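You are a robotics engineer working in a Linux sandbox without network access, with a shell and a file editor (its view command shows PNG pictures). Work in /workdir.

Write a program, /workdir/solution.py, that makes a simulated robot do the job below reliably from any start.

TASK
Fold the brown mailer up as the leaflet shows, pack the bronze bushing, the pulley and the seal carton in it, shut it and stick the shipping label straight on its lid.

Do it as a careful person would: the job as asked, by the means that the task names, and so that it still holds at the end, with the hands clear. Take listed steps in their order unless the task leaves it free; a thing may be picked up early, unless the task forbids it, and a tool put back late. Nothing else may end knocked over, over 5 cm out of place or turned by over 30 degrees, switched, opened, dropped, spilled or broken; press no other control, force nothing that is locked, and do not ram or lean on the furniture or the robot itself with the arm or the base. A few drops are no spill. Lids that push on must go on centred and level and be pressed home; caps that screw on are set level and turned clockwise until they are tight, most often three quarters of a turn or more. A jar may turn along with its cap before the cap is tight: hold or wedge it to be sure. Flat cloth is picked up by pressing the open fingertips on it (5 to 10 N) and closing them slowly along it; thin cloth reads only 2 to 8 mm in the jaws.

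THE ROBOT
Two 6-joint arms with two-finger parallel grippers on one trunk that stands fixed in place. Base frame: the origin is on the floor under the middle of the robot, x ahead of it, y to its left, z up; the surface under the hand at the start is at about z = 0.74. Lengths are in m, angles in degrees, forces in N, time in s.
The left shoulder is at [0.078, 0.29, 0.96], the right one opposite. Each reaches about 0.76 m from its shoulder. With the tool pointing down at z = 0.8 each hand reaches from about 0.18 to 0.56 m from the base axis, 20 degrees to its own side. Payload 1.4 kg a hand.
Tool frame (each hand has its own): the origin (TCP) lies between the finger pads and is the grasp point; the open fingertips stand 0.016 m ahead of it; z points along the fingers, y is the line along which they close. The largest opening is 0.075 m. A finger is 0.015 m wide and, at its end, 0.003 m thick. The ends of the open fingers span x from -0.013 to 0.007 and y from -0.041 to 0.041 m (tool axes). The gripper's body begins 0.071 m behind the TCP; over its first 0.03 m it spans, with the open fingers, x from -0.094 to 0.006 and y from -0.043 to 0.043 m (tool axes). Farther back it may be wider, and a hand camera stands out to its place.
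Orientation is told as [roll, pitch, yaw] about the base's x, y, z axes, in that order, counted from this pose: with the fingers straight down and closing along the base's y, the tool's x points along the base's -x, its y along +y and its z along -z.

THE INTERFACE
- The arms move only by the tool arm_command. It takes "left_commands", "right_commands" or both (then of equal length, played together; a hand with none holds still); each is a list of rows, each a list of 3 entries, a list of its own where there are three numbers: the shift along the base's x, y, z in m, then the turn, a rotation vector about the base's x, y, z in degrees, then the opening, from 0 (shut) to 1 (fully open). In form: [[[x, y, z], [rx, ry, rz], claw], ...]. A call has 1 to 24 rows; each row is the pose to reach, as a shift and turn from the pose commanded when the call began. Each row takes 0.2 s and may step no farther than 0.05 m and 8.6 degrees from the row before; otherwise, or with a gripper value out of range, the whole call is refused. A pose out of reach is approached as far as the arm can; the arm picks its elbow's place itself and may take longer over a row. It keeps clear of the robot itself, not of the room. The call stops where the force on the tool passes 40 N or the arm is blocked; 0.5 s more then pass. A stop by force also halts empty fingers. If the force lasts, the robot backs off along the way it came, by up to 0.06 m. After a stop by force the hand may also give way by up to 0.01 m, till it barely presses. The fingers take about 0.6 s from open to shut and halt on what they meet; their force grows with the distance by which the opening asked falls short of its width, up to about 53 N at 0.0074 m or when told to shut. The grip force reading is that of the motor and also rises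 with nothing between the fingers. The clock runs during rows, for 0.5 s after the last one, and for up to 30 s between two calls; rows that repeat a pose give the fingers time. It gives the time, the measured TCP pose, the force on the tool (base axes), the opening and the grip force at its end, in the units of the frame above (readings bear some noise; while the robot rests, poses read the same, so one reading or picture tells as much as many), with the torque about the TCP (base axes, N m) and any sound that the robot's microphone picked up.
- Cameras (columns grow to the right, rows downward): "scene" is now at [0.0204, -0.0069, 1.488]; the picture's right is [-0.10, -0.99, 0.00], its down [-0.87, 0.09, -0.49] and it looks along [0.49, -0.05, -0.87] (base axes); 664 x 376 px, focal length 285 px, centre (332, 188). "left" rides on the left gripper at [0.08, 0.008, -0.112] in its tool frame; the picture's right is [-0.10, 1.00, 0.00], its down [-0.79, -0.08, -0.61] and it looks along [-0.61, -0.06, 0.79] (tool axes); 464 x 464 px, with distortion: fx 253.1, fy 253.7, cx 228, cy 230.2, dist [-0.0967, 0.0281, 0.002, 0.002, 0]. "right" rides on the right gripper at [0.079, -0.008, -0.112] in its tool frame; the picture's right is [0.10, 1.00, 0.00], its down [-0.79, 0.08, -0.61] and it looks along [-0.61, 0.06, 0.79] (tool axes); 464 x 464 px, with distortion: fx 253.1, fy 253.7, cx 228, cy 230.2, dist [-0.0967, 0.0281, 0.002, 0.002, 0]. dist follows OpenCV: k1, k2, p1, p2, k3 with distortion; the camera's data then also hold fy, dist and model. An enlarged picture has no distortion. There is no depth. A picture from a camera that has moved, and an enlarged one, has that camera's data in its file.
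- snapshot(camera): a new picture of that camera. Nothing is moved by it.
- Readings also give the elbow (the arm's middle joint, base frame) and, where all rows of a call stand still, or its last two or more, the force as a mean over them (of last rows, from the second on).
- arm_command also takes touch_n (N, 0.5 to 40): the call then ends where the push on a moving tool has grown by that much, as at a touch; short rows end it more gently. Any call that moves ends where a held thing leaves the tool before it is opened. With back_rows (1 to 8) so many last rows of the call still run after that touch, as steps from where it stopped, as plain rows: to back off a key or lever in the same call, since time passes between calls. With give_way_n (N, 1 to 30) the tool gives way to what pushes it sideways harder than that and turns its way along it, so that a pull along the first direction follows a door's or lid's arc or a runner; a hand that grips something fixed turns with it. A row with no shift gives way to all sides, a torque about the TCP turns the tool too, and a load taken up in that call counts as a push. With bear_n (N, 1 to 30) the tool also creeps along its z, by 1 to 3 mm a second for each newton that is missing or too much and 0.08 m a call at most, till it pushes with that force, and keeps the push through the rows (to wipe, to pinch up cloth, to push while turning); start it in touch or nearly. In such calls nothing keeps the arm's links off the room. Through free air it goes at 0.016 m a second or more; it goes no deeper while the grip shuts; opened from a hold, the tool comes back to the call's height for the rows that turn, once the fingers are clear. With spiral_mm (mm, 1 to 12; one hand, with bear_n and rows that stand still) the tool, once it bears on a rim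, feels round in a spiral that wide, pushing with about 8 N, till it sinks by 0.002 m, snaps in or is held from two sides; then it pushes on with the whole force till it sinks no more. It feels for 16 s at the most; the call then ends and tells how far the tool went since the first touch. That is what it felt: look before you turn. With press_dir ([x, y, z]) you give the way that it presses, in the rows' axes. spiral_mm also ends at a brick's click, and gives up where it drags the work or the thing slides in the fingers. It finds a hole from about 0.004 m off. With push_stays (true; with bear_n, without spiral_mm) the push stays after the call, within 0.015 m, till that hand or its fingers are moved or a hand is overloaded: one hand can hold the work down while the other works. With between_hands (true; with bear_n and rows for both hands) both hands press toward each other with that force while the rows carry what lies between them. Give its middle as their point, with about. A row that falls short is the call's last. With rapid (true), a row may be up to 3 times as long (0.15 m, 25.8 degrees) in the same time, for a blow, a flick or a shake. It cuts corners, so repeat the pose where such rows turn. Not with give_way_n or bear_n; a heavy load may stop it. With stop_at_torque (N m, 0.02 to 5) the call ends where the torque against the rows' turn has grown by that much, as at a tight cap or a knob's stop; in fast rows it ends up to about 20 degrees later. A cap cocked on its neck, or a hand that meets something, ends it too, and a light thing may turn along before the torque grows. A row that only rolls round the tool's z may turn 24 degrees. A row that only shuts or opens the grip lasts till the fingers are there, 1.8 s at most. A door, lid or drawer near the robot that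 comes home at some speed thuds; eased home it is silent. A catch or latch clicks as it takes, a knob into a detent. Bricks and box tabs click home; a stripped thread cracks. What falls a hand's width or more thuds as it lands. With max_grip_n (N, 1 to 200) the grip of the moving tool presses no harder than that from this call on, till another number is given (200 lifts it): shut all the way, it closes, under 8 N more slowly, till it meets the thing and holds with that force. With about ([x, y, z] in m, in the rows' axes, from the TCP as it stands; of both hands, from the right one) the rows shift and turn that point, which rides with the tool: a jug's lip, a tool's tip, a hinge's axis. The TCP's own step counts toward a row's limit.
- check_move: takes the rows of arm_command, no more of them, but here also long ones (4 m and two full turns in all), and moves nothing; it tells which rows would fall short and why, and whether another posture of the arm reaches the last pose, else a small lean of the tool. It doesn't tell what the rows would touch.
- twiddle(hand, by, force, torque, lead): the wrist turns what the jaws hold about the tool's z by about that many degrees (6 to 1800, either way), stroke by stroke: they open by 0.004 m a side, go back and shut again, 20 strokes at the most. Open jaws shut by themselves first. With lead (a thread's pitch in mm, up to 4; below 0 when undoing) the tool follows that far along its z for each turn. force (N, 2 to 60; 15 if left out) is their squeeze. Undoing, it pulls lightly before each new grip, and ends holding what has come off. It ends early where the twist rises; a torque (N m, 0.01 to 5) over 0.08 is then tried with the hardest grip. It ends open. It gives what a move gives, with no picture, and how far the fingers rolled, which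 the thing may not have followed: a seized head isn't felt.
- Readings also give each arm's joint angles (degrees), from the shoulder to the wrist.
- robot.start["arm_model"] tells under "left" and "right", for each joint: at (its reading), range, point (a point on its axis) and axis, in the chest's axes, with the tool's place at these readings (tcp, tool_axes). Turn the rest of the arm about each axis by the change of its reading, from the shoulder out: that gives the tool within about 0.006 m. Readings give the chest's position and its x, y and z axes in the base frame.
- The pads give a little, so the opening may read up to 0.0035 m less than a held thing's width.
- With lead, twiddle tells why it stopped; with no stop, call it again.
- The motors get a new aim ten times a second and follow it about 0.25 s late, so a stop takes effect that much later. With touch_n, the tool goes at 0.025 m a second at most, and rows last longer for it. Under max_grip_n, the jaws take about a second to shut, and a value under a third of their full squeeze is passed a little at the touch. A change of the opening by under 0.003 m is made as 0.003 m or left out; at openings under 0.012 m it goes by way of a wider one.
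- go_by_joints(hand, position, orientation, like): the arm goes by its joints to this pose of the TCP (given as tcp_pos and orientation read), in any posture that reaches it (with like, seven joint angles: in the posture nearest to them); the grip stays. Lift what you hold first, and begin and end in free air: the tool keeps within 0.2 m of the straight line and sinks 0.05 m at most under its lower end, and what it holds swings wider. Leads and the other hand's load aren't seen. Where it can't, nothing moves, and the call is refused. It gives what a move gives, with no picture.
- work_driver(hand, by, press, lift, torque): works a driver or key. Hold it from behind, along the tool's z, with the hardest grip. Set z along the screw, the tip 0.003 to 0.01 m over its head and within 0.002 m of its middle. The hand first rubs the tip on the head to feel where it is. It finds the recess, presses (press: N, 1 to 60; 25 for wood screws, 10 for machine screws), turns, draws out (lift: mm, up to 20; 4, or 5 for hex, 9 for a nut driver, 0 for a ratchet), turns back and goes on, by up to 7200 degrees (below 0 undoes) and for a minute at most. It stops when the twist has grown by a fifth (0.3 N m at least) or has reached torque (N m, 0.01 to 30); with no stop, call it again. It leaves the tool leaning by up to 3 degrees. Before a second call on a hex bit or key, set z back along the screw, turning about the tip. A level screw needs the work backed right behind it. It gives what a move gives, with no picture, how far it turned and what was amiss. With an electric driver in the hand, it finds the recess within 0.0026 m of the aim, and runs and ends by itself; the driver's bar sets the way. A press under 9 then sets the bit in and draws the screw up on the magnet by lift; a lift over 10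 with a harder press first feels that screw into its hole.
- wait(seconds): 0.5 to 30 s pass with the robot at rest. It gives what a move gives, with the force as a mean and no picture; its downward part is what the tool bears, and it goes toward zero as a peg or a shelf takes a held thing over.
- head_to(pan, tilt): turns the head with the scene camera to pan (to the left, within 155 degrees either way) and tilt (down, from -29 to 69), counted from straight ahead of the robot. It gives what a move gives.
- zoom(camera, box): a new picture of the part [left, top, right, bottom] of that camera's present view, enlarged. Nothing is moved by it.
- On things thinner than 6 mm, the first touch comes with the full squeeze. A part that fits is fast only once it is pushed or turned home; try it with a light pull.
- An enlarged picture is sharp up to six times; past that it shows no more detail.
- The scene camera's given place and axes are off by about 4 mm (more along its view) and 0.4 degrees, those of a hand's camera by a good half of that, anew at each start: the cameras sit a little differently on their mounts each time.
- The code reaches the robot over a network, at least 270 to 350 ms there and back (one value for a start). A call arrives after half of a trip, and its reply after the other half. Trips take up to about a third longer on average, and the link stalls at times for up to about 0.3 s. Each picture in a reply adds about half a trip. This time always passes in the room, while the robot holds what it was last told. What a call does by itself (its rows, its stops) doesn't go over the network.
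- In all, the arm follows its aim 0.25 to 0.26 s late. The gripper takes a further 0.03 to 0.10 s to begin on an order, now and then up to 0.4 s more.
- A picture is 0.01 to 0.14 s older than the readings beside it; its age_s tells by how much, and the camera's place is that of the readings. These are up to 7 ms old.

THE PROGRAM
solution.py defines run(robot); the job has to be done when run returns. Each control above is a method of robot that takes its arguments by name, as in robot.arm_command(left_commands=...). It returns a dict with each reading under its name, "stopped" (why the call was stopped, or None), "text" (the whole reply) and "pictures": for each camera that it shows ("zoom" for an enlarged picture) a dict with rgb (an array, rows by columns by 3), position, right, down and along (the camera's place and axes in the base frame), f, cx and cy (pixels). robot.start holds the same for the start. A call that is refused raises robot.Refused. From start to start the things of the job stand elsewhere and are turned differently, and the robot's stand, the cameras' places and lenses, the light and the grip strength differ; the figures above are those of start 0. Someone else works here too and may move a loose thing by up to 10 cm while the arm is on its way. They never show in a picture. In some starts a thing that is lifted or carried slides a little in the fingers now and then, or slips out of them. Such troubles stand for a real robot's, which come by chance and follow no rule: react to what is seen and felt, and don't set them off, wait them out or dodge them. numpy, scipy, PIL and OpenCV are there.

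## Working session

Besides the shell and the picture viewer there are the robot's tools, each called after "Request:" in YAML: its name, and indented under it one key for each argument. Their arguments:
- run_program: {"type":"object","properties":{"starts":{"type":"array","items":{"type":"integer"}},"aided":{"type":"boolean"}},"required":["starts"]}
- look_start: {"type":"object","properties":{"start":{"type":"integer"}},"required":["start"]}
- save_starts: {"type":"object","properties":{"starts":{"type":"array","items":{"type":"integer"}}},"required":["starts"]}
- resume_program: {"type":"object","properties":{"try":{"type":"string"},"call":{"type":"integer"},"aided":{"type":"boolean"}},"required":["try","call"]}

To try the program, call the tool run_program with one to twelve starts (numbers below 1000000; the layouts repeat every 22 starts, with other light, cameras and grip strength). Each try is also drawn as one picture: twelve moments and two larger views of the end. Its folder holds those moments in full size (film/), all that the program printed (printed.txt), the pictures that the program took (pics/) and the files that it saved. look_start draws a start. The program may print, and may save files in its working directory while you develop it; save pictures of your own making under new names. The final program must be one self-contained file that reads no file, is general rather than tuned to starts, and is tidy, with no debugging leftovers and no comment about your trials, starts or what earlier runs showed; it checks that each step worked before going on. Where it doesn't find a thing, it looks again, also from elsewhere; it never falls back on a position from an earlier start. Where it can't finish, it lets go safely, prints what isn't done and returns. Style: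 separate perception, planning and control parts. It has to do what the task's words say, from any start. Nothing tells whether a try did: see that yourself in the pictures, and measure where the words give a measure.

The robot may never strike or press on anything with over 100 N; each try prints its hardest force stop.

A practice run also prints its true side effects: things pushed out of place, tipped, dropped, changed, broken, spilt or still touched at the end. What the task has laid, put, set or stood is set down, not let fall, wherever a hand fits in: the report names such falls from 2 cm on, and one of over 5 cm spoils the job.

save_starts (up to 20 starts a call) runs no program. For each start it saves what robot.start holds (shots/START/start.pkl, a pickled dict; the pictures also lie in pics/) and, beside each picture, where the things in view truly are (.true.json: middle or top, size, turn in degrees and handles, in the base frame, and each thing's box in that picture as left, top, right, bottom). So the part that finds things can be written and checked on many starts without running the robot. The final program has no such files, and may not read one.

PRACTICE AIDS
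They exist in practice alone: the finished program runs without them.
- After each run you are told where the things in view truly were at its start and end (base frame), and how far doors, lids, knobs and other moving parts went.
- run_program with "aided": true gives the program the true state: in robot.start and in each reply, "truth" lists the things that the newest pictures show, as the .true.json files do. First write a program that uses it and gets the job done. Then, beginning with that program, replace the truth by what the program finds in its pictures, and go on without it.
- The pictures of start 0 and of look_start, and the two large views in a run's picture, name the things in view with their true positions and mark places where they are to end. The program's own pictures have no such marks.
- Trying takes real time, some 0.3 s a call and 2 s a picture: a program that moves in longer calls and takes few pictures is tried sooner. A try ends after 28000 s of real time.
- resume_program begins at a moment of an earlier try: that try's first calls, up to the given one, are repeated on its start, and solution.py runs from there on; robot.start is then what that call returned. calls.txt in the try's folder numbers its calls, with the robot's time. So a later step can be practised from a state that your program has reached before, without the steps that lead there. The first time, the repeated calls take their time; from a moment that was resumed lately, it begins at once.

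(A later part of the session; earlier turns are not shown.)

```bash
cd /workdir && cat runs/053_start5/log.txt | cut -c1-150 | sed -n '/MARK shifted/,$p' | head -50; cat runs/053_start5/solution.py | sed -n '/^def exp/,$p'
```

```text
MARK shifted 284
roll 0.47515675482759545 0.2249187068420655
       [237. -23.   5.] lean 31 to 13 cam [ 0.3 -1.  -0. ]
       [198. -20.  44.] lean 31 to 13 cam [ 0.  -1.   0.1]
       [140. -21.  94.] lean 31 to 13 cam [ 0.  -1.   0.1]
       [ 76. -21.  97.] lean 9 to 5 cam [ 0. -1.  0.]
       [ 59. -19.  89.] lean 7 to -90 cam [-0.  -1.  -0.1]
hold 1.7390324048137349
       [-55.  16.   5.] lean 25 to -152 cam [-0.9  0.  -0.4]
    route left 1 0.0
    route right 1 0.1
      r tip [237.  -23.7   5.8] lag [ 0.4  0.2 -0.4] F [ 1.5 -3.1  1.7] w 0.0
MARK entry 291
  #292  [0.371, 0.132, 0.741] -90.0 0 {'bw': 87, 'fw': 90, 'lbe': 94, 'lfe': 97, 'lW': 42, 'rI': 12}
      r tip [223.  -22.2   4.8] lag [-1.3  1.1  0.6] F [ 2.9 -3.2  2.4] w 0.0
  #293  [0.371, 0.132, 0.741] -90.0 0 {'bw': 87, 'fw': 90, 'lbe': 94, 'lfe': 97, 'lW': 42, 'rI': 25, 'rT': 4}
      r tip [215.8 -22.6  24.1] lag [-10.4   3.3   2.9] F [ 4.5  0.3 -1. ] w 0.0
  #294  [0.371, 0.132, 0.741] -90.0 0 {'bw': 87, 'fw': 90, 'lbe': 94, 'lfe': 97, 'lW': 42, 'rI': 44, 'rO': 9, 'rT': 14}
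      r tip [186.7 -22.5  63.1] lag [-5.4  2.3  2.9] F [ 2.1  0.8 -1.7] w 0.0
  #295  [0.371, 0.132, 0.741] -90.0 0 {'bw': 87, 'fw': 90, 'lbe': 94, 'lfe': 97, 'rfe': 97, 'rI': 54, 'rO': 50, 'rT': 13}
      r tip [115.4 -23.1 100.2] lag [ 0.9  1.2 -0.5] F [ 2.4 -3.3  1.3] w 0.0
  #296  [0.371, 0.132, 0.741] -90.0 0 {'bw': 87, 'fw': 90, 'lbe': 94, 'lfe': 97, 'rbe': 96, 'rfe': 97, 'rI': 63, 'rO': 83, 'rT': 12}
      r tip [ 57.4 -21.5  89.7] lag [ 1.8  2.7 -0.3] F [ 4.5 -3.5  1.8] w 0.0
  #297 open [0.371, 0.132, 0.741] -90.0 0 {'bw': 87, 'fw': 90, 'lbe': 94, 'lfe': 97, 'rbe': 96, 'rfe': 97, 'rI': 64, 'rO': 84, 'rT': 11}
      r tip [ 90.  -21.   92.2] lag [ 4.2 -1.  -2.8] F [-4.6  3.9  1.2] w 69.9
MARK open 298
  #299  [0.371, 0.132, 0.741] -90.0 0 {'bw': 87, 'fw': 90, 'lbe': 94, 'lfe': 97, 'rbe': 96, 'rfe': 97, 'rI': 91, 'rO': 88, 'rT': 11}
      r tip [ 78.7 -22.3  62.9] lag [ 3.4  0.3 -2.4] F [-0.3 -1.   1.6] w 67.1
  #300  [0.371, 0.132, 0.741] -90.0 0 {'bw': 87, 'fw': 90, 'lbe': 94, 'lfe': 97, 'rbe': 96, 'rfe': 97, 'rI': 110, 'rO': 90, 'rT': 12}
      r tip [ 80.  -21.3  45.4] lag [ 4.6 -0.7 -4.4] F [-0.4 -0.7  1.9] w 59.3
  #301  [0.371, 0.132, 0.741] -90.0 0 {'bw': 87, 'fw': 90, 'lbe': 94, 'lfe': 97, 'rbe': 90, 'rfe': 92, 'rI': 133, 'rO': 89, 'rT': 10}
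      r tip [ 80.2 -20.2  33.6] lag [ 7.4 -1.8 -5.8] F [ 0.1 -1.5  3. ] w 33.1
MARK down 302
  #303  [0.371, 0.132, 0.741] -90.0 0 {'bw': 87, 'fw': 90, 'lbe': 94, 'lfe': 97, 'rbe': 90, 'rfe': 90, 'rI': 133, 'rO': 90, 'rT': 28}
      r tip [ 85.9 -20.6  30.4] lag [ 4.1 -1.4 -6.4] F [-0.   1.1  3.8] w 18.8
  #304 shut [0.371, 0.132, 0.741] -90.0 0 {'bw': 87, 'fw': 90, 'lbe': 94, 'lfe': 97, 'rbe': 90, 'rfe': 90, 'rI': 128, 'rO': 90, 'rT': 44}
      r tip [ 88.3 -20.2  30. ] lag [ 1.7 -1.8 -6. ] F [0.9 0.  4.5] w 12.5
MARK shut 304
  #305 opened [0.371, 0.132, 0.741] -90.0 0 {'bw': 87, 'fw': 90, 'lbe': 94, 'lfe': 97, 'rbe': 90, 'rfe': 90, 'rI': 122, 'rO': 89, 'rT': 33}
  #306  [0.371, 0.132, 0.741] -90.0 0 {'bw': 87, 'fw': 90, 'lbe': 94, 'lfe': 97, 'rbe': 89, 'rfe': 89, 'rI': 76, 'rO': 51, 'rT': 20}
    route left 1 0.0
    route right 1 0.0
MARK rolled 310
calls 310 real 76 s
def exp_rot(rotation_vector):
    return cv2.Rodrigues(np.array(rotation_vector, float))[0]


def log_rot(matrix):
    return Rotation.from_matrix(matrix).as_rotvec()


def turn(axis, degrees):
    return exp_rot(unit(axis) * degrees * DEG)


def tool_axes(along, camera_side):
    """Axes of a tool whose fingers point along one direction, its camera toward another."""
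    z = unit(along)
    x = unit(np.array(camera_side, float) - z * (z @ camera_side))
    return np.column_stack([x, np.cross(z, x), z])


def other(hand):
    return "right" if hand == "left" else "left"


# ======================================================================================
# The mailer: flat panels joined by creases
#
# Its own frame lies under the middle of the bottom: X to the right, Y toward the lid.
# ======================================================================================

CARD = 2.8 * MM
BOTTOM_X, BOTTOM_Y = 93.2, 51.7  # half sizes of the bottom, crease to crease, in mm


class Panel:
    def __init__(self, parent, pivot, axis, outline, mirror=(1, 1), slots=()):
        scale = np.array(mirror) * MM
        self.parent = parent
        self.pivot = np.r_[pivot * scale, CARD / 2]
        self.axis = np.array([axis[0] * mirror[1], axis[1] * mirror[0], 0.0])
        self.outline = np.array(outline) * scale
        self.slots = [np.array(slot) * scale for slot in slots]
        hull = cv2.convexHull((self.outline / MM).astype(np.float32))[:, 0] * MM
        self.hull_normals = outward_normals(hull)
        self.hull_offsets = (self.hull_normals * hull).sum(1)

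    def depth_inside(self, points):
        """How far points of the flat blank lie inside this panel (negative outside)."""
        return (self.hull_offsets - points @ self.hull_normals.T).min(-1)


def outward_normals(polygon):
    sides = np.roll(polygon, -1, 0) - polygon
    normals = sides[:, ::-1] * [1, -1] / np.linalg.norm(sides, axis=1)[:, None]
    return normals * np.sign((normals * (polygon - polygon.mean(0))).sum())


def symmetric(half, mirror=(-1, 1)):
    return list(half) + [(x * mirror[0], y * mirror[1]) for x, y in half[::-1]]


def make_panels():
    slots = [[(s * x, y) for x, y in symmetric([(85, 10.8), (89.7, 10.8)], (1, -1))] for s in (1, -1)]
    wall = [(91.2, 51.7), (91.2, 114.6)]
    notch = [(11, 114.6), (9.5, 109.1), (5.5, 105.1)]
    tuck = [(78, 214.2), (78, 249), (75, 260), (67, 268.5), (56, 271.8)]
    ear = [(90, 55), (134.5, 55), (138.3, 59), (138.3, 97), (114, 111.3), (90, 113.3)]
    wing = [(82, 117.7), (94, 119.5), (107, 127), (120.5, 138.7), (136.7, 159.5), (136.7, 189.5), (82, 208.6)]
    outer = symmetric([(93.2, 51.7), (99, 53.3), (157.7, 53.3)], (1, -1))
    top = symmetric([(156.3, 49.2), (163, 49.2)], (1, -1))
    inner = symmetric([(163, 49.2), (225.6, 46.2)], (1, -1))
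    along_x, along_y = (1, 0), (0, -1)
    panels = {
        "bottom": Panel(None, (0, 0), along_x, symmetric([(93.2, -51.7), (93.2, 51.7)]), slots=slots),
        "front wall": Panel("bottom", (0, 51.7), along_x, symmetric(wall + notch), (1, -1)),
        "back wall": Panel("bottom", (0, 51.7), along_x, symmetric(wall)),
        "lid": Panel("back wall", (0, 114.6), along_x, symmetric([(83.3, 114.6), (83.3, 215.3)])),
        "tuck flap": Panel("lid", (0, 214.2), along_x, symmetric(tuck)),
    }
    for side, s in (("left", -1), ("right", 1)):
        panels[side + " front ear"] = Panel("front wall", (90, 0), along_y, ear, (s, -1))
        panels[side + " back ear"] = Panel("back wall", (90, 0), along_y, ear, (s, 1))
        panels[side + " outer wall"] = Panel("bottom", (93.2, 0), along_y, outer, (s, 1))
        panels[side + " wall top"] = Panel(side + " outer wall", (156.3, 0), along_y, top, (s, 1))
        panels[side + " inner wall"] = Panel(side + " wall top", (163, 0), along_y, inner, (s, 1))
        panels[side + " lid wing"] = Panel("lid", (82, 0), along_y, wing, (s, 1))
    return panels


PANELS = make_panels()
NAMES = list(PANELS)
CREASES = NAMES[1:]


def lineage(name):
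    """The creases that move a panel."""
    return [] if name == "bottom" else lineage(PANELS[name].parent) + [name]


MOVED_BY = np.array([[crease in lineage(name) for crease in CREASES] for name in NAMES], float)


def sample_cut_edges(step=4 * MM):
    """Points on the cut edges of the flat blank: panel numbers, places, outward normals."""
    samples = []
    for number, (name, panel) in enumerate(PANELS.items()):
        joined = [p for n, p in PANELS.items() if p.parent == name or n == panel.parent]
        for polygon, sign in [(panel.outline, 1)] + [(slot, -1) for slot in panel.slots]:
            normals = sign * outward_normals(polygon)
            for a, b, normal in zip(polygon, np.roll(polygon, -1, 0), normals):
                count = int(np.linalg.norm(b - a) / step)
                for point in a + np.outer((np.arange(count) + 0.5) / max(count, 1), b - a):
                    if sign < 0 or all(p.depth_inside(point + normal * MM) < -0.3 * MM for p in joined):
                        samples.append((number, np.r_[point, CARD / 2], np.r_[normal, 0]))
    return [np.array(column) for column in zip(*samples)]


EDGE_PANEL, EDGE_POINT, EDGE_NORMAL = sample_cut_edges()


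class Mailer:
    """The mailer at one place with given fold angles."""

    def __init__(self, placement, angles):
        self.placement, self.origin = np.array(placement), np.array(placement[:3], float)
        self.yaw = wrap(placement[5] / DEG)
        self.axes = turn(UP, self.yaw)
        self.angles = dict(zip(CREASES, np.array(angles) / DEG))
        frames = {"bottom": (self.axes @ exp_rot([*placement[3:5], 0]), self.origin)}
        for name, angle in zip(CREASES, angles):
            panel = PANELS[name]
            rotation, shift = frames[panel.parent]
            fold = exp_rot(panel.axis * angle)
            frames[name] = (rotation @ fold, rotation @ (panel.pivot - fold @ panel.pivot) + shift)
        self.frames = frames
        self.rotations = np.array([frames[name][0] for name in NAMES])
        self.shifts = np.array([frames[name][1] for name in NAMES])

    def folded(self, angles):
        """The same mailer with some creases at other angles."""
        return Mailer(self.placement, [angles.get(name, self.angles[name]) * DEG for name in CREASES])

    def at(self, x, y, z):
        """A place given in mm in the mailer's frame."""
        return self.origin + self.axes @ [x * MM, y * MM, z * MM]

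    def way(self, x, y, z):
        """A direction given in the mailer's frame."""
        return self.axes @ np.array([x, y, z], float)

    def tool(self, wrist_side, camera_side):
        """Axes of a tool whose wrist and camera lie in these directions from its fingertips."""
        return tool_axes(-self.way(*wrist_side), self.way(*camera_side))

    def on_panel(self, name, x, y, z=0.0):
        """Where a place of the flat blank (in mm, z from the card's middle) is now."""
        rotation, shift = self.frames[name]
        return rotation @ [x * MM, y * MM, z * MM + CARD / 2] + shift

    def face(self, name):
        """The normal of a panel's inner face, which is the way it goes when folded."""
        return self.frames[name][0][:, 2]

    def distance(self, points, names=NAMES):
        """How far points are from the card."""
        nearest = np.full(points.shape[:-1], np.inf)
        for name in names:
            rotation, shift = self.frames[name]
            local = (points - shift) @ rotation
            height = np.abs(local[..., 2] - CARD / 2) - CARD / 2
            near = height < np.minimum(nearest, 0.06)
            beside = np.maximum(-PANELS[name].depth_inside(local[near][:, :2]), 0)
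            nearest[near] = np.minimum(nearest[near], np.hypot(beside, np.maximum(height[near], 0)))
        return nearest

    def pierced(self, starts, ends, names=NAMES):
        """How deep straight rods go through the card."""
        deepest = np.zeros(starts.shape[:-1])
        for name in names:
            rotation, shift = self.frames[name]
            a, b = (starts - shift) @ rotation, (ends - shift) @ rotation
            through = (a[..., 2] - CARD / 2) * (b[..., 2] - CARD / 2) < 0
            a, b = a[through] - [0, 0, CARD / 2], b[through] - [0, 0, CARD / 2]
            crossing = a + (b - a) * (a[:, 2:] / (a[:, 2:] - b[:, 2:]))
            depth = np.minimum(PANELS[name].depth_inside(crossing[:, :2]), np.minimum(np.abs(a[:, 2]), np.abs(b[:, 2])))
            deepest[through] = np.maximum(deepest[through], depth)
        return deepest

    def first_hit(self, eye, targets, skip=None):
        """For rays from the eye through the targets: the nearest panel and its distance (1 = target)."""
        nearest, hit = np.full(len(targets), np.inf), np.full(len(targets), -1)
        for number, name in enumerate(NAMES):
            rotation, shift = self.frames[name]
            start, rays = (eye - shift) @ rotation, (targets - eye) @ rotation
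            face = CARD if start[2] > CARD / 2 else 0.0
            reach = (face - start[2]) / np.where(np.abs(rays[:, 2]) < 1e-9, 1e-9, rays[:, 2])
            inside = PANELS[name].depth_inside(start[:2] + reach[:, None] * rays[:, :2]) > 0
            closer = inside & (reach > 0) & (reach < nearest) & (number != skip)
            nearest[closer], hit[closer] = reach[closer], number
        return hit, nearest


# ======================================================================================
# The arms: kinematics, errors of the readings, room taken up
# ======================================================================================

FINGERTIP = np.array([0.0, 0.0, 0.016])
JAW_SPAN = 0.075
HAND_CAMERA = np.array([0.08, 0.0, -0.112])
DOWN = np.diag([-1.0, 1.0, -1.0])
SERVO_STIFFNESS = np.array([80.0, 80.0, 80.0, 10.0, 10.0, 10.0])  # N m per radian
JOINT_FRICTION = np.array([0.12, 0.15, 0.2, 0.5, 0.45, 0.55]) * DEG  # lag of a moving joint
LOAD_FRICTION = np.array([0, 0.105, 0.1, 0.5, 0.9, 0]) * DEG  # more lag for each N m that it bears
WRIST_DELAY = np.array([0, 0, 0, 0.6, 0.6, 0.6])  # rows by which a joint trails the shoulder

UPPER_ARM, FOREARM, FOREARM_BEND, WRIST_LINK = 0.264, np.hypot(0.245, 0.06), np.arctan2(0.06, 0.245), 0.074
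WRIST_CENTRE = np.array([-0.044, 0.0, -0.1824])  # from the fingertips, along the tool's axes


def fill_finger():
    """Balls (x, y, z, radius in mm, from the fingertip) that fill one finger."""
    balls = []
    for depth, radius in ((1.5, 1.5), (5, 2.2), (10, 3), (17, 4), (26, 5.3), (37, 7.3), (51, 9.8), (68, 12.5)):
        back = np.interp(depth, [0, 9, 16, 36, 54, 64, 68], [-4, -10, -19, -37, -55, -75, -95])
        balls += [(x, radius, -depth, radius) for x in np.linspace(7 - radius, back + radius, 4 if depth < 60 else 5)]
    return np.array(balls)


FINGER_BALLS = MM * fill_finger()
BODY_BALLS = MM * np.array(
    [(x, y, -94, 14) for x in range(-83, 0, 19) for y in (-33, -11, 11, 33)]
    + [(-44, 0, z, 31) for z in (-116, -141, -166, -191)]
    + [(x, 0, -136, 10) for x in (0, 20, 40, 58)]
    + [(80, 0, -134, 20)]
)


FINGER_RODS = MM * np.array([[(6, 1, 0), (6, 20, -68)], [(0, 1, 0), (-70, 20, -68)], [(0, 0, -68), (-44, 0, -190)]])


def hand_rods(width):
    """Lines inside the fingers and the hand: their starts and their ends."""
    finger = FINGER_RODS[:2] + [0, width / 2, 0]
    return np.swapaxes(np.vstack([finger, finger * [1, -1, 1], FINGER_RODS[2:]]), 0, 1)


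def hand_balls(width):
    finger = FINGER_BALLS + [0, width / 2, 0, 0]
    return np.vstack([finger, finger * [1, -1, 1, 1], BODY_BALLS])


def carried(balls, tips, axes):
    """Balls of the tool's frame at one pose or at many."""
    centres = balls[:, :3] @ np.swapaxes(axes, -1, -2) + tips[..., None, :]
    return np.concatenate([centres, np.broadcast_to(balls[:, 3:], centres.shape[:-1] + (1,))], -1)
< truncated lines 299-1645 >
...d8\x88\xd0s>\x19\xb7A\t\x81\xc3D\xbe\xbd\xc0\xc0\xcdx\x1fv>;\x9a\x8d\x89\xc2\xd0\x1c>QY\xd6\xc6Q}b>\x8f2\x81`s\xccr\xbe\x8c\xe6\xbb\xedd\xc2\xde\xbe\x16\xd5\x97\xf0N\xa5\xd3>\x8bP\xea\x08\x98\r\xb7>Z\xa4JP\x9fId\xbe\xces;\x1d\xae\x1d\xe0>\xa2\x17"\xebcP\xc0\xbe\xc6\xc0\xb48\x84;\xbd>f\xa9\xeaR\xa1Wz>\xcdV\xf99A|L>\xc4J\x18YQ\xa9\x94>\x00\x00\x00\x00\x00\x00\x00\x00\xe7\xaf\x8e\x83}xw>\x97\x17\xc9|\x8a\xb0s\xbe\xd9\xa0mwj\xa7\x93>n>\x0c\x06\x8eut>\xea\xfa\xc2~<\x17\x96\xbd\xe7w+\xe8\x93mX\xbe\xe7P\xd6\x8c\xccvQ>{]\x0f\xa2AH;>\x90Kt \x0b+Y>\x1e\x8a\x8d}Q\xb7Z\xbeQ\xb4C\x87\x14S\x94\xbe\xb3\x1b\x94s\xdf\x1b\xdf\xbe:\x98\xc2\x81\xa7w\xa0>*]\xc8\xaf!\xc4\x82\xbe\xbd\x83\xd9of\xab\x87\xbe\xf6\x91\x0bV\x98\x141\xbe#\xe9\xcb\x8ecWX\xbe\x00\x00\x00\x00\x00\x00\x00\x00M\xa8\xa2t\xdd\x1bK\xbe\x95\xee\xa2\x1b\xa9\x0e7\xbe2~$]\xf5\x12b\xbe\x80g\x18\xe1\xca7:>/\x18\xff\xd2\xf7Yw\xbd&\x07\xd7\x83\xd3\x123>\tL\xa0\xa8\xc0\x07\xf4\xbd\xf7O\xb9\x18\xc2G%\xbeO\xf4\xe8\xdb+\x12C\xbe\\&\xe6\xd5n}1>1\xab\xd9[\x9eOX>\x8br!\x1b.\xd5\xdf>\xe9\x10\xf0\'>\xeb\xb2>vAM\xa5\xa5M\x95\xbe/\x89\xf7\xe2\xfd-\xc6>>\xa1K/\xbbz\xb3>\xa6~[\xff\xd9\x88\x81>[b<\x05\xe0c\x94>R\xd5\xad\xb0\x19\xfc\xd1>I\xb04\x7fW\xa9\xd3\xbd\xe0}5G\xc0\xc9O>\xfb\xe2^\xfaN\x9b4\xbe\x88\xb7\xc1\xf8\x8b-\xd3\xbe\x1c`\xee\xd7D\xebf>X\x8c\xb4j\x80\xccT>`\xf2\xb5\x17\x03\xae\x7f\xbe\xe1O_r\x95\xd7t\xbe\xffZ\x11"\x12\x04f\xbeK\xdc\xa64\xa5\x80g\xbe`\xfaF\xa6t9\x85>uMw(\xbd\xbc\x81>\xe2WIz\x10rE\xbe^\xfd8=$\x05q>\x00\x00\x00\x00\x00\x00\x00\x00\x00\x00\x00\x00\x00\x00\x00\x008\xdd\x8e\xe8\x84\xafp\xbe\x11\xc4\x19\x02I\xe6A\xbe\xd23J\xbc\xc1R\x91>3\xb5M\xe7-\x9ah>\xf8\x83\x88\xb6w\x97\x7f>\x7f\xcbe\xdc\xa2fN\xbej\x1a\x89\xd99\xfd\xd2\xber\x9aR\xed`\xe5\x88\xbe\xf5\xf7"\x99\x0e}\xd8>\xc6\xc2\xf8\x99\xbf\x97O\xbeh\xc8\x11\x93q\xdf\xd5>\xb3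)\x89\xdewL\xb1>\x83J\xf7;\xb3\x05\xb3\xbe<A:j\xcc\xbed>\xbc\xed U\x17~Y\xbe\xe1\x7f\xd8T\x11\x8e\xa0>\x00\x00\x00\x00\x00\x00\x00\x00\x8a\xdbCU<;m\xbe/\x03\xb4\xfd\xa4)x>9\xc4>0H\xa1\x8b\xbe\xf7\xf1O\x97\xb1\xd3b\xbe\xc0_\x98\xe6.z\x95=\r\xff~uIs\x91>\x84\xd3V\x14*\xc9}>\xca\x03\xcb\xbb\xb1S\x1b\xbe\xde\xec\xec\xaa\xe2\xe3k\xbe\x96\x93j\x9f}F^>\x14*\xb3\x14E\xaaw>iu\xdb\x85~\xdc\xd2\xbe\xd4\xa2s;\r\x0f\xa1>\xa3\x00\xc5\x8a\xa2\xf6}\xbe\x0f\xf9Q\xa3\x94\x9e\x8a\xbe\xff\xf4\xbc#\x19tp>\xd1`\x90\x88l\xb6\x80>\x00\x00\x00\x00\x00\x00\x00\x00\\\xa0:\x19];N\xbe\xaa\xde\xbc>\xa7?D\xbe(#\x89<\xac\xfbZ\xbe\x06\x17\xfb\x17\x12B\x08>\xff\xa9p\xc8;k\x85\xbd`N\xb7\n\x8a\x0en\xbe\x95\x91\xf3\x13:\x81Y>\x8aJ?\xbb%*\x18\xbe\x00o\x08\x92\x11\x92^\xbe\xceQ\xa4\x0c\xc7\x8a7>\xab\xe2o\xf6\xde\xd3i>\xae\x16\xf0\'>\xeb\xb2>V\xea\xe3\xae\xa5H\xda>\xe3\xbf\x0b^C"\x80>\x8f7\xdb\xad\xc9\xa2\xb9\xbe\xbcV\x90(\x99\x8b\xd8>;F\xed(NE\x85>z\x9e9PJ\xbb_>f\xd8\t\x8fh\x84b\xbe\xff\x18\x9e\xfe\x13\xa0D>H\x06U\x19\xc9}v\xbe\xd2\xbc\x9cY\xc6\xc0<>R\xe2\x9bR\xddCf\xbe\xd6\x0f\x88\x84v\xeff>\xac-$\xd7|xa\xbe\xa1\xcf\xbd}\xe4\tm>\xccJ\xce\xbc\xdf\x1fp\xbe\xd3\x9f\xdf\\\xfb\xc14\xbe\x0b\xf4\xcb+\rl5>\xed\xb5\x7f&\xd6\xdbm\xbe\x83\x17\xdd\xec9\x8fb\xbe\xe2\xbe\xef\x86|\x7f\xd4\xbdF{\x8f\xc6o\xaaY\xbe\x00\x00\x00\x00\x00\x00\x00\x00\x00\x00\x00\x00\x00\x00\x00\x00\x1a\xb90o\x07\xa7D\xbeyq\xc5\xc9\x1b\x836>\xea\x90-\x7f\x83\x05n\xbe\xc9[\x94@\x07\xcbZ\xbe\xf3Bs\xc0\xcb\xa8f\xbe\x00\xf5K \x14\x1a\x82>3\x1e\xb3\x93\x91\'q\xbe\xa6\x0f\xde\x0b\x8c\x88\x80>\t\x07\xebM 4T>.\xbd\xfb\xe7\x9a\xc0p>\xcaN\xc0\xd0<\xbbC\xbe\xec\xa9\x92\xbf\'\x1e\xd4>\xb8,_\x87\x9f}\xbb\xbe\xfc\x03O\xb8,\xc5\xcb\xbe;Q\xb1mw]\x82\xbe\xe7\xb2\x0188\xb8x\xbe\x00\x00\x00\x00\x00\x00\x00\x00H\xbc\xc9\x9a\x9c\xa5\x8b\xbe\xdcE&\xfc\rI\x9c>KSuD\x8f\xd4\xb2\xbet(G7Z5|>\x04\xf8\xc5Y\xfc\xdaq\xbd\x02v*\xf5\xd5\xe3~>,0\x0eX\x8c\xfah>\x8a\xcf\xe5\xc7\x02\x1dg\xbe\xb4<;~\xefc{\xbe\x94-P\xd4*\x1fi>\x00-\xf4\x06\x94\x9a\x9a>;\x86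)u(Eo\xbe\xf6\x16l\xf6\r\x9dr>\xc0\x9b\xbd\x16\x96\x18`\xbe\x99\xb0\xe6{\xf1\xdbS>&\\\x83\xb7?\x8a~\xbe\x11\x13\xcc\x10\xa8C[>\x00\x00\x00\x00\x00\x00\x00\x00=l\xff\xf6a\xda\n>\xcd\x19o\xa3S\x13\x1d>\x8b\xaa\x00\x01\x8b\x02G>9^p\x86\xdcE]>\xa7\x88\xd9_\xbd\x1cp=\xf3\xc3\xb7\xdc\xdb\x00;\xbe3\x97\x9b\x9e5\x01M\xbe\xd6\xe4\xeb\xb22\x18\r>\x14\xfbn\xf9m\xcd\'>\x00\xa2\xfa\xc5\xd1\xcc\xfb\xbd\xf1\xefc\x92\x81\x9b\x04\xbe\t\xc8N\xa5\xa5M\x95\xbe\x08\xe5\n^C"\x80>\xab\x97\x91\xf5`\xa3\xb5>Hbr\xbdb\xa9f>\xa5\x14l\xc1\x88\xffW\xbe^\xe5\x8f\x97\xba\xe8g>\xaf(\x03[\xe4\xa0\xd2>5\x9cEM#\x06\xba>\xd1\xd5jrM=\xf1=\xd6\xca.\x1b\t\x0bS\xbe\xfco\x81\x85 \x95\\\xbe#\xe6\xf7\x94\xbcm\xe3>\x95\xe4\xdcB\x17\x8d{\xbeF?\xb7\xd1\xc2+a>\x81\xcaY\xae\xb6\xc2\x7f>\xdc.\xb1m\xeb\xe9\x80>zL\xec\xf9\x18\xebm>\xcc\x84rsm6h>\x8b\x16\xc9m\xf0\xe4p\xbe\xf1\x8e\xee\xe0k|\x89\xbeAP\x13\x17\xd4\xba\'>f\x8aiY\xcbl+>\x00\x00\x00\x00\x00\x00\x00\x00\x00\x00\x00\x00\x00\x00\x00\x00\xdc\x07\x8b=\xe3\x02q>\xe2\xf03\xa0UQ.\xbe\xec\n\x85,\xc5\xf4Z\xbeQM\xd6\xa8\xeeba\xbea\x07\x99X9py\xbe\x11\x7ft\xcb\x147t\xbe\x91\x08\xb6\xa9\xc7c\xe3>lQ\xfa\xe6T\x96\xd6>K\xa18\x08\x89Z\xbc\xbe\xec\x00O\xca\x8cO_\xbeK\x85@\xf6-\x9d\xe3\xbe\x82\xc3mj\xa0hm>\xc1\xdf\x8b\x8f\x84s\x87\xbeUx\xf1\x02\xfc\x14F\xbes+\x9d^{`S\xbe\t/\xeb)\xa9\xdeb>\x00\x00\x00\x00\x00\x00\x00\x00\xf2@\xd7\x03%b=>\tp\x15T_5R>\x04i\xe1\x92\noC>\xed\xae\xee\xaf\xee\x84:>\xdaf\x7f:\x08VO=E\x1b\xe5\xa9\xa7\xf4=>\xcd\xd4\x1f\x97rK[>\xd3\xe1\x83\xb7\xd7R\x14>\xed\xb9X\x19\xdb\x15\x1b>A4)J4\xa7\x1b>\x87\xed\x80l\x0e\xd8d>]\x9f*\x15\xc2,\xe5>\xef\xb9\xc7H\x88p\xcf\xbe?\xb8~\xf7\t\xcb\xa8>\xa1\x8f\xb0I6\x0b\xb8>*\xa3\x88\x1c\xc0\xe1\x90>\x99Xm\x19\x1b\xdb\xa5>\x00\x00\x00\x00\x00\x00\x00\x00%\x86\xfc\xff\xba\x0f\x81>FA\x11\xc5>\xa7X>\x0e=~L\xddI\x95>\xb2\x18-\xb3P\x10p\xbe\xbcd\xdd\xc24\xc1\x8a=)+\x90\xea\xf0\xb7\x90\xbe=\xf6L\x89S\xf9c>l+)ay\xeb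 \xbe\xb0\xa5~8\xc0ed>\\,\x80\x19\x0b\x9dW>@\xb0\xae\xe8\xd6\x9c\x83\xbe1\x0e\xf7\xe2\xfd-\xc6>\x05\xd5\xdb\xad\xc9\xa2\xb9\xbe=\xe3u\xbdb\xa9f>\x0bH\xea\xd2Qv\xe2>\xfa\x05\xd4\xedE\xde\xb7\xbe\x85qD,\xa5O\xae\xbe3\xd4\xa3\xa9\xef\x1d\x92>\xdc\xad\xe5\xc1m\xf9\xd1>;\x8d4\x97X\xa3\xf5=\xf8\x89\xed\xf2\x12\x87V>a\x12\x06\x9a\x88 (>\xf4\x0fT\x8a*\x84\xd2\xbe\xf2\xe1\xc6\x1ee\\g>\x00t\xf2*l\x13T>\xb8\xb5 *\xf8R\x80\xbe\xd1ET\x83$ht\xbe\xf8\xd3\x9d\x03t\xb8f\xbeW\xd7\x15xWsh\xbe\xa2_\r\xeep\xaf\x85>C!\xf99\xd2\xed\x81>\x13\x90\xf5V\xb1D-\xbe&\x93~\xc3\xf3_p>\x00\x00\x00\x00\x00\x00\x00\x00\x00\x00\x00\x00\x00\x00\x00\x00\x11-\x86\x05\xcfQp\xbe\xd4\x86\x90+\xa5MB\xbe\xeeuDq\xbaQ\x91>\x16gl\xe7\x96Zi>v\x88\xeai\x1c;\x81>y\x94_\x07\xb72V\xbe:\xb5\x8e\xa8xR\xd2\xbe\xff\x95\xeb\xf5L\xdd\x8b\xbe\xdf)\xc5?\x854\xd8>R(D\xbc\xd8lR\xbeo\xd7x\xbe\xf3+\xd2>b:\xf9\xbf\x97\xced\xbeUw\xe5\x7f-i\x81>\x00o\xe4\xacK/I\xbe6\x03f2\xb1\x8dF>\xdas\x03Os\xfc\x81\xbe\x00\x00\x00\x00\x00\x00\x00\x00\xe6\xa2TM\xde\xef3\xbe\xc6\x8d\x079\x18\xe2T\xbe\x91\x80-\xc2\xe5p+\xbeb3\xa9\xd0f\x8cQ\xbeYs\xf15WUY\xbd\x8e\xe3\xde\xfc\xa4\'j\xbe\xc0\xb7\xf4\xa6O~c\xbe\xdd\xcd5\x802\x1a\x16\xbeC<e\x1fik4>\xd4\xd76lF\x17,\xbe\xd5\xdf\xcdx\xd2\x10=\xbe\xe3\xb1\x16>\x06C\xd4\xbe2\xd0\xef\x19\xda\x04\xd0\xbe-\xa1\x8eGlC\xa3>4Y\xf2{(\x9a\xb9>2\xa4\\\xa8\x19\xf4A\xbe<[\xdc\x8c>\xbd\x94\xbe\x00\x00\x00\x00\x00\x00\x00\x00\xe5\xe3\xd7\xa0O\x83\x81>\xa4\xdf6\x85q\xb0h>\x84\x03Kf^q\x90>O6\'\xbc\x99\x86e\xbe\x9b\xaa\xbe\x16\xf4\xdb\xa4=\x87\xbf\x81\x9a&}\x83>\x8e\x18\xc4\x90\xe8b}\xbe\x80\x82?\\\x80MC\xbe1\x0c\xd0F\x02\x0b\x85>\xeb>\x86\xb4mbJ>\x04q\xa1\x16\x80o\x93\xbe\xd3\xb5K/\xbbz\xb3>\x93M\x90(\x99\x8b\xd8>\xef\xe0f\xc1\x88\xffW\xbef5\xd3\xedE\xde\xb7\xbe\xd0\x15\xd4d\x12\xbe\xda>o\xfb\x84\xb0q:\xb2\xbe\xe8\x91\xe8\xcc3\xda\x81>\xf9\xcclb\xec\xdc\x87>8Mr\x91\xdcD@>7\x14XC\x11\x01q\xbe\xed:\x0f/\x1e\xaas\xbe\x83\x967se\xbc\x83>\xd4\x95\x8b\x9f\xf86I\xbe\xde\xb7\xe9/\x8d\n\x1c\xbe\xd2-\xfb\x0c\xa0\xf8i>\xab\x05\x92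)\xa3|e\xbex\xcfw\xc4+F7>\xf88\xd0\xf0A\\7>\x92E.\xd7@\x8a^\xbe\xc5\xfa B\xc5\xc0]\xbe\xee\x12G\xfb\x0e\xd8D\xbe\xcf@\xc7>\x01\x9cB\xbe\x00\x00\x00\x00\x00\x00\x00\x00\x00\x00\x00\x00\x00\x00\x00\x00D\xad\x16b\x05Z2\xbe\xa6\x9d\xa3\x94\x0b\x99\x19>\x10n4O;\x1eT\xbe3\xc0\x0e\xd6\xcaWP\xbeL\xc2\x1a9\x81xz\xbe\xdf\x88\xc5\xfd\xc3\xa1p>\x15\x7f\x19\x16\x96M\x82>\x92\x00\x8cp\xba,\x8a>\x92\xc4\xaa!XO\x8b>\xb8EH\xe5\xc0Kd>\xf3\xe8\x87\xe96\x10\x80\xbe8w9\x17\x89q\x83>\xe0\n\x167\xf3AZ\xbe\x9a\xb9\xbe\x0f\xc2\xecw\xbeV\x1e\xa1\x97\xbcGx\xbe\xecg\xe9\x03-\xeab>\x00\x00\x00\x00\x00\x00\x00\x00\xfc\xcd\xa9\xf1\xe1\xc9+\xbe\x8fes\x85G[H>\x9c\xb1\x83\xfc\x89JA\xbe\xbb\x9c\x80"\xee\x0bG>\xbe\x04"\x07E\x84Y\xbd\x01\xee\xd6\xd4\xf68Q>\xb0\xc5y\x08\xb8t@\xbe\xed..Ur@\x1a\xbe\xee\xf0fD\x16\x03\xc3=4\xce\n\x17\xedD\'>\xb0*\x971^x&\xbe\xad\xe9\xce`hN\x9d\xbe\xe7\xfd\x99R\xb1\xe5\x00?\xe9\t\x8f\xb4\xd6\x12\xc5>r\x8bP\x94\xf4\x82\xf2\xbeb[\xb4\xdc#\xf2\x99\xbe\xd3\xd0\xf1\x8d!\xe6\xa0\xbe\x00\x00\x00\x00\x00\x00\x00\x00\x9e\x9d\xc5\xd5>\xd7\xb9\xbe>*n\x1a\xe8\x14\x95>\x19\x00\xe9\x80\xd0\x99\xc9\xbe\xca.|\x148\xca\x95>B\xcf\xc1\x80\xba\x1a\x9c\xbd\x8dL`\x14\xec\xf8\x93>\x93\xfbe\x99\xe9E\x8e>\xdfB\x0b\x07\xbb\xacj\xbe\xc32-\xb8P@\xa3\xbe\x83BG8\x94a\x86>\xf6\x06\xa5\xa9\x03\xe3\xb6>\xcb\xf4]\xff\xd9\x88\x81>bW\xf6(NE\x85>\xa1\xb4\x95\x97\xba\xe8g>\x97\xf8F,\xa5O\xae\xbe1\xe2\x83\xb0q:\xb2\xbe9\x8c\xb3F \x18\xe2>\x94t\x94b\x8c\x0bcard_warmth\x94}\x94(\x8c\x05scene\x94G?\xd7.3\x00\x00\x00\x00\x8c\x04left\x94G?\xdc\xa4L\xa0\x00\x00\x00\x8c\x05right\x94G?\xd9\xa6\x7f@\x00\x00\x00uu\x8c\x04rows\x94}\x94(\x8c\x04left\x94(h\xe4h\xe7K\x00\x85\x94h\xe9\x87\x94R\x94(K\x01K\x06\x85\x94h\xf1\x89C05:=\x80s\xa7\xa9\xbf\xedX\\M\xa8C\xb3?\xfe\x9f\x97\xb6;\n\xfd?\xeb\xc8\x95/\x84\x1f\xf5?\xd4\xaa\xcb\x1e\xe4\x81\xf9?\xda\xe0c9\xc2b\xa2\xbf\x94t\x94bh\xe4h\xe7K\x00\x85\x94h\xe9\x87\x94R\x94(K\x01K\x06\x85\x94h\xf1\x89C0F\xb4-\xbd\xf7\xb9\xaa\xbf\xd2\xede\xb7J\xf5\xaf?\x01\x04\xd8\xf6x\xd8\xfc?X\xc6\xf5\x05<D\xf5?\x16a\xb8\xf3\xaf`\xf9?\xb0e\x07\xa6\xf5L\xa7\xbf\x94t\x94bG\x00\x00\x00\x00\x00\x00\x00\x00h\xe4h\xe7K\x00\x85\x94h\xe9\x87\x94R\x94(K\x01K\x03\x85\x94h\xf1\x89C\x18\x00\x00\x00\x00\x00\x00\x00\x00\x00\x00\x00\x00\x00\x00\x00\x00\x00\x00\x00\x00\x00\x00\x00\x00\x94t\x94bh\xe4h\xe7K\x00\x85\x94h\xe9\x87\x94R\x94(K\x01K\x06\x85\x94h\xee\x8c\x02f8\x94\x89\x88\x87\x94R\x94(K\x03h\xf2NNNJ\xff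\xff\xff\xffJ\xff\xff\xff\xffK\x00t\x94b\x89C0\xd5\xff\xff\xff\xff\xff\xef\xbf\xe3\xff\xff\xff\xff\xff\xef\xbf\x00\x00\x00\x00\x00\x00\xf0\xbf\x00\x00\x00\x00\x00\x00\xf0?\x00\x00\x00\x00\x00\x00\xf0\xbf\x00\x00\x00\x00\x00\x00\xf0\xbf\x94t\x94bt\x94\x8c\x05right\x94(h\xe4h\xe7K\x00\x85\x94h\xe9\x87\x94R\x94(K\x01K\x06\x85\x94h\xf1\x89C0P\xed\x04\x86#\xb8\xb3\xbf\x08\x11Q<]\x92\xae?\xf1\xd0i\xbbO2\xfd?\x8d%\x19\x8e\x05\xd4\xf4?\xae}\x9d\xf79\xf5\xf8?p*\xe9v\xb8\xf2\xb1\xbf\x94t\x94bh\xe4h\xe7K\x00\x85\x94h\xe9\x87\x94R\x94(K\x01K\x06\x85\x94h\xf1\x89C0Y*}\xa4eA\xb4\xbfU\xc3\x94<\x15\x14\xa8?\x00\xbfV\xe7;\x00\xfd?\x8e\x1b\xa3\xe4>\xfa\xf4?\xf3J\xfd\x03\xba\xd4\xf8?\xdb\xec:-\xd2g\xb4\xbf\x94t\x94bG\x00\x00\x00\x00\x00\x00\x00\x00j\x13\x01\x00\x00h\xe4h\xe7K\x00\x85\x94h\xe9\x87\x94R\x94(K\x01K\x06\x85\x94h\xf1\x89C0\x00\x00\x00\x00\x00\x00\xf0\xbf\x00\x00\x00\x00\x00\x00\xf0\xbf\x00\x00\x00\x00\x00\x00\xf0\xbf\x00\x00\x00\x00\x00\x00\xf0?\x00\x00\x00\x00\x00\x00\xf0\xbf\x00\x00\x00\x00\x00\x00\xf0\xbf\x94t\x94bt\x94u\x8c\x05reads\x94}\x94(j\x04\x01\x00\x00h\xe4h\xe7K\x00\x85\x94h\xe9\x87\x94R\x94(K\x01K\x06\x85\x94h\xf1\x89C0\xd6\xeb{\xf3\xe9\xce\xaa\xbf\xc0zaf\xa8Q\xb2?B\x9a\x81:\x14\xe7\xfc?\xb4\x1a\xc2\xe0#9\xf5?\xef.\xd1\xdf\x10\x86\xf9?w\x89\xc9\xc2Tr\xa5\xbf\x94t\x94bG\x00\x00\x00\x00\x00\x00\x00\x00\x86\x94j"\x01\x00\x00h\xe4h\xe7K\x00\x85\x94h\xe9\x87\x94R\x94(K\x01K\x06\x85\x94h\xf1\x89C0IXp*\n\xc4\xb2\xbf$\x93\x10\x9c\xbbF\xaf?@\xae\xcd\xa9\x03D\xfd?\xa2s\xf0\xc7O\xb1\xf4?gQ\xc2\x1b\xaf\x13\xf9?\x1a\'\x17\x92\xbf\x15\xb0\xbf\x94t\x94bG\x00\x00\x00\x00\x00\x00\x00\x00\x86\x94u\x8c\x08overview\x94(h\xff}\x94(\x8c\x08position\x94h\xe4h\xe7K\x00\x85\x94h\xe9\x87\x94R\x94(K\x01K\x03\x85\x94h\xee\x8c\x02f8\x94\x89\x88\x87\x94R\x94(K\x03h\xf2NNNJ\xff\xff\xff\xffJ\xff\xff\xff\xffK\x00t\x94b\x89C\x18p_\x07\xce\x19Q\x9a?\x00\x00\x00\x00\x00\x00\x00\x80j\xdeq\x8a\x8e\xe4\xf7?\x94t\x94b\x8c\x05right\x94h\xe4h\xe7K\x00\x85\x94h\xe9\x87\x94R\x94(K\x01K\x03\x85\x94jO\x01\x00\x00\x89C\x18a2U0*\xa93?\x00\x00\x00\x00\x00\x00\xf0\xbf\x00\x00\x00\x00\x00\x00\x00\x00\x94t\x94b\x8c\x04down\x94h\xe4h\xe7K\x00\x85\x94h\xe9\x87\x94R\x94(K\x01K\x03\x85\x94jO\x01\x00\x00\x89C\x18C\xadi\xdeq\x8a\xea\xbfa2U0*\xa93\xbf\x8euq\x1b\r\xe0\xe1\xbf\x94t\x94b\x8c\x05along\x94h\xe4h\xe7K\x00\x85\x94h\xe9\x87\x94R\x94(K\x01K\x03\x85\x94jO\x01\x00\x00\x89C\x18\x8euq\x1b\r\xe0\xe1?-C\x1c\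xeb\xe26*?C\xadi\xdeq\x8a\xea\xbf\x94t\x94b\x8c\x01f\x94G@p4\xcc\xcc\xcc\xcc\xcd\x8c\x02cx\x94G@t\xc0\x00\x00\x00\x00\x00\x8c\x02cy\x94G@g\x80\x00\x00\x00\x00\x00\x8c\x05age_s\x94G?\xa4z\xe1G\xae\x14{u}\x94(j\x00\x01\x00\x00h\xe4h\xe7K\x00\x85\x94h\xe9\x87\x94R\x94(K\x01K\x06\x85\x94jO\x01\x00\x00\x89C0[n\x0c\xb5\x0cu\xe7\xbf\x97\xff\x04\xd3\xdb;\xc7?\x14i(\xa2\xc98\xfa?\xf0\xab\xba\xfe\xf2\xff\xf4?\xa1\xf6\x06\xa9m7\xf9?\x91O5\x90\x99\xaf\xd8\xbf\x94t\x94bj\x01\x01\x00\x00h\xe4h\xe7K\x00\x85\x94h\xe9\x87\x94R\x94(K\x01K\x06\x85\x94jO\x01\x00\x00\x89C0H\xdb\x86\x0b(J\xe7\xbf.\x981\x1f\x01\x93\xc8?\xeeB\x1dO\x00\xe3\xf9?*Q\xff\x8b\xb1#\xf5?gQ\xc2\x1b\xaf\x13\xf9?E\x03\x1f\xea\x06\x04\xd8\xbf\x94t\x94bu}\x94(j\x00\x01\x00\x00G\x00\x00\x00\x00\x00\x00\x00\x00j\x01\x01\x00\x00G\x00\x00\x00\x00\x00\x00\x00\x00ut\x94\x8c\x03job\x94}\x94\x8c\x06things\x94h\xe4h\xe7K\x00\x85\x94h\xe9\x87\x94R\x94(K\x01K\x0fK\x04\x86\x94h\xee\x8c\x02f8\x94\x89\x88\x87\x94R\x94(K\x03h\xf2NNNJ\xff\xff\xff\xffJ\xff\xff\xff\xffK\x00t\x94b\x89B\xe0\x01\x00\x00\x8d\x97n\x12\x83\xc0\xd2?\xbe\x9f\x1a/\xdd$\xde?\xaeG\xe1z\x14\xae\xe7?\xb8\x1e\x85\xebQ\xb8\x9e?sh\x91\xed|?\xdd?%\x06\x81\x95C\x8b\xdc?\xaeG\xe1z\x14\xae\xe7?\xb8\x1e\x85\xebQ\xb8\x9e?\x87\x16\xd9\xce\xf7S\xe3?\x0c\x02+\x87\x16\xd9\xd6?\xaeG\xe1z\x14\xae\xe7?\xb8\x1e\x85\xebQ\xb8\x9e?\x91\xcbH\xb4\x0f\xc8\xd6?\x0c\xb8u\x07\xd4\xd3\xcc\xbf\xf2\xd2Mb\x10X\xe9?\xb8\x1e\x85\xebQ\xb8\x9e?\x9b"\x92Ob\xb2\xd8?:\xa2\x0f\xd2f\x18\xcd\xbf\xf2\xd2Mb\x10X\xe9?\xb8\x1e\x85\xebQ\xb8\x9e?SAI\xc9%@\xdb?!\x85\x875\xd5s\xcd\xbf\xf2\xd2Mb\x10X\xe9?\xb8\x1e\x85\xebQ\xb8\x9e?\n`\x00C\xe9\xcd\xdd?\x08h\xff\x98C\xcf\xcd\xbf\xf2\xd2Mb\x10X\xe9?\xb8\x1e\x85\xebQ\xb8\x9e?\x1e\xda\x8c\x82X\x9a\xd6?\xbe\xfaq}\xad\xf7\xd0\xbf\xf2\xd2Mb\x10X\xe9?\xb8\x1e\x85\xebQ\xb8\x9e?(1\xd6\x1d\xab\x84\xd8?\xd4\xef\xbe\xe2\xf6\x19\xd1\xbf\xf2\xd2Mb\x10X\xe9?\xb8\x1e\x85\xebQ\xb8\x9e?\xdfO\x8d\x97n\x12\xdb?H\xe1z\x14\xaeG\xd1\xbf\xf2\xd2Mb\x10X\xe9?\xb8\x1e\x85\xebQ\xb8\x9e?\x96nD\x112\xa0\xdd?\xbc\xd26Feu\xd1\xbf\xf2\xd2Mb\x10X\xe9?\xb8\x1e\x85\xebQ\xb8\x9e?\xaa\xe8\xd0P\xa1l\xd6?u\x19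)\xf7p\x85\xd3\xbf\xf2\xd2Mb\x10X\xe9?\xb8\x1e\x85\xebQ\xb8\x9e?\xb4?\x1a\xec\xf3V\xd8?\x8c\x0ev\\\xba\xa7\xd3\xbf\xf2\xd2Mb\x10X\xe9?\xb8\x1e\x85\xebQ\xb8\x9e?k^\xd1e\xb7\xe4\xda?\x00\x002\x8eq\xd5\xd3\xbf\xf2\xd2Mb\x10X\xe9?\xb8\x1e\x85\xebQ\xb8\x9e?#}\x88\xdfzr\xdd?s\xf1\xed\xbf(\x03\xd4\xbf\xf2\xd2Mb\x10X\xe9?\xb8\x1e\x85\xebQ\xb8\x9e?\x94t\x94bu.'
```

```bash
cd /workdir && grep -A8 '^def exp(job)' runs/053_start5/solution.py | cut -c1-260 | grep -v RESUME | head -8; sed -n '1,/MARK shifted/p' runs/053_start5/log.txt | cut -c1-150 | head -30
```

```text
def exp(job):
    shift_box(job,(.385,.135),-90); home(job); relook(job); mark('shifted')
    roll(job,'right'); home(job); peek(0,0,30,.15); mark('rolled')

shift 0.0 left -40 -1 0
    route left 1 0.0
      l tip [-39.6 -51.7  39.2] lag [-0.4 -0.   0.8] F [-0.5 -0.   0.6] w 40.1
      l tip [-40.4 -52.8  38.6] lag [0.4 1.1 1.4] F [0.6 0.1 0.3] w 4.0
  #278 gripped [0.38, 0.102, 0.742] -90.0 0 {'bw': 87, 'fw': 88, 'lbe': 94, 'lfe': 97, 'lW': 42, 'l': -30, 'rbe': 96, 'rfe': 97}
      l tip [-70.5 -59.5  39.1] lag [-0.5  3.2  0.9] F [-0.2 -0.1  1.7] w 2.7
  #279 moved [0.371, 0.132, 0.742] -90.0 0 {'bw': 87, 'fw': 90, 'lbe': 94, 'lfe': 97, 'lW': 42, 'l': -30, 'rbe': 96, 'rfe': 97}
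  #281 free [0.371, 0.132, 0.741] -90.0 0 {'bw': 87, 'fw': 90, 'lbe': 94, 'lfe': 97, 'lW': 42, 'l': -30, 'rbe': 96, 'rfe': 97}
    route left 1 0.0
    route right 1 0.0
  #284 pic0 scene fit 0.84 [381.1 133.5] -90.4 {'fw': 91, 'bw': 87, 'l': -30, 'tf': 17, 'lfe': 96, 'lbe': 94, 'lW': 43, 'rfe': 98, 'rbe': 97, 'rI': 12
MARK shifted 284
```

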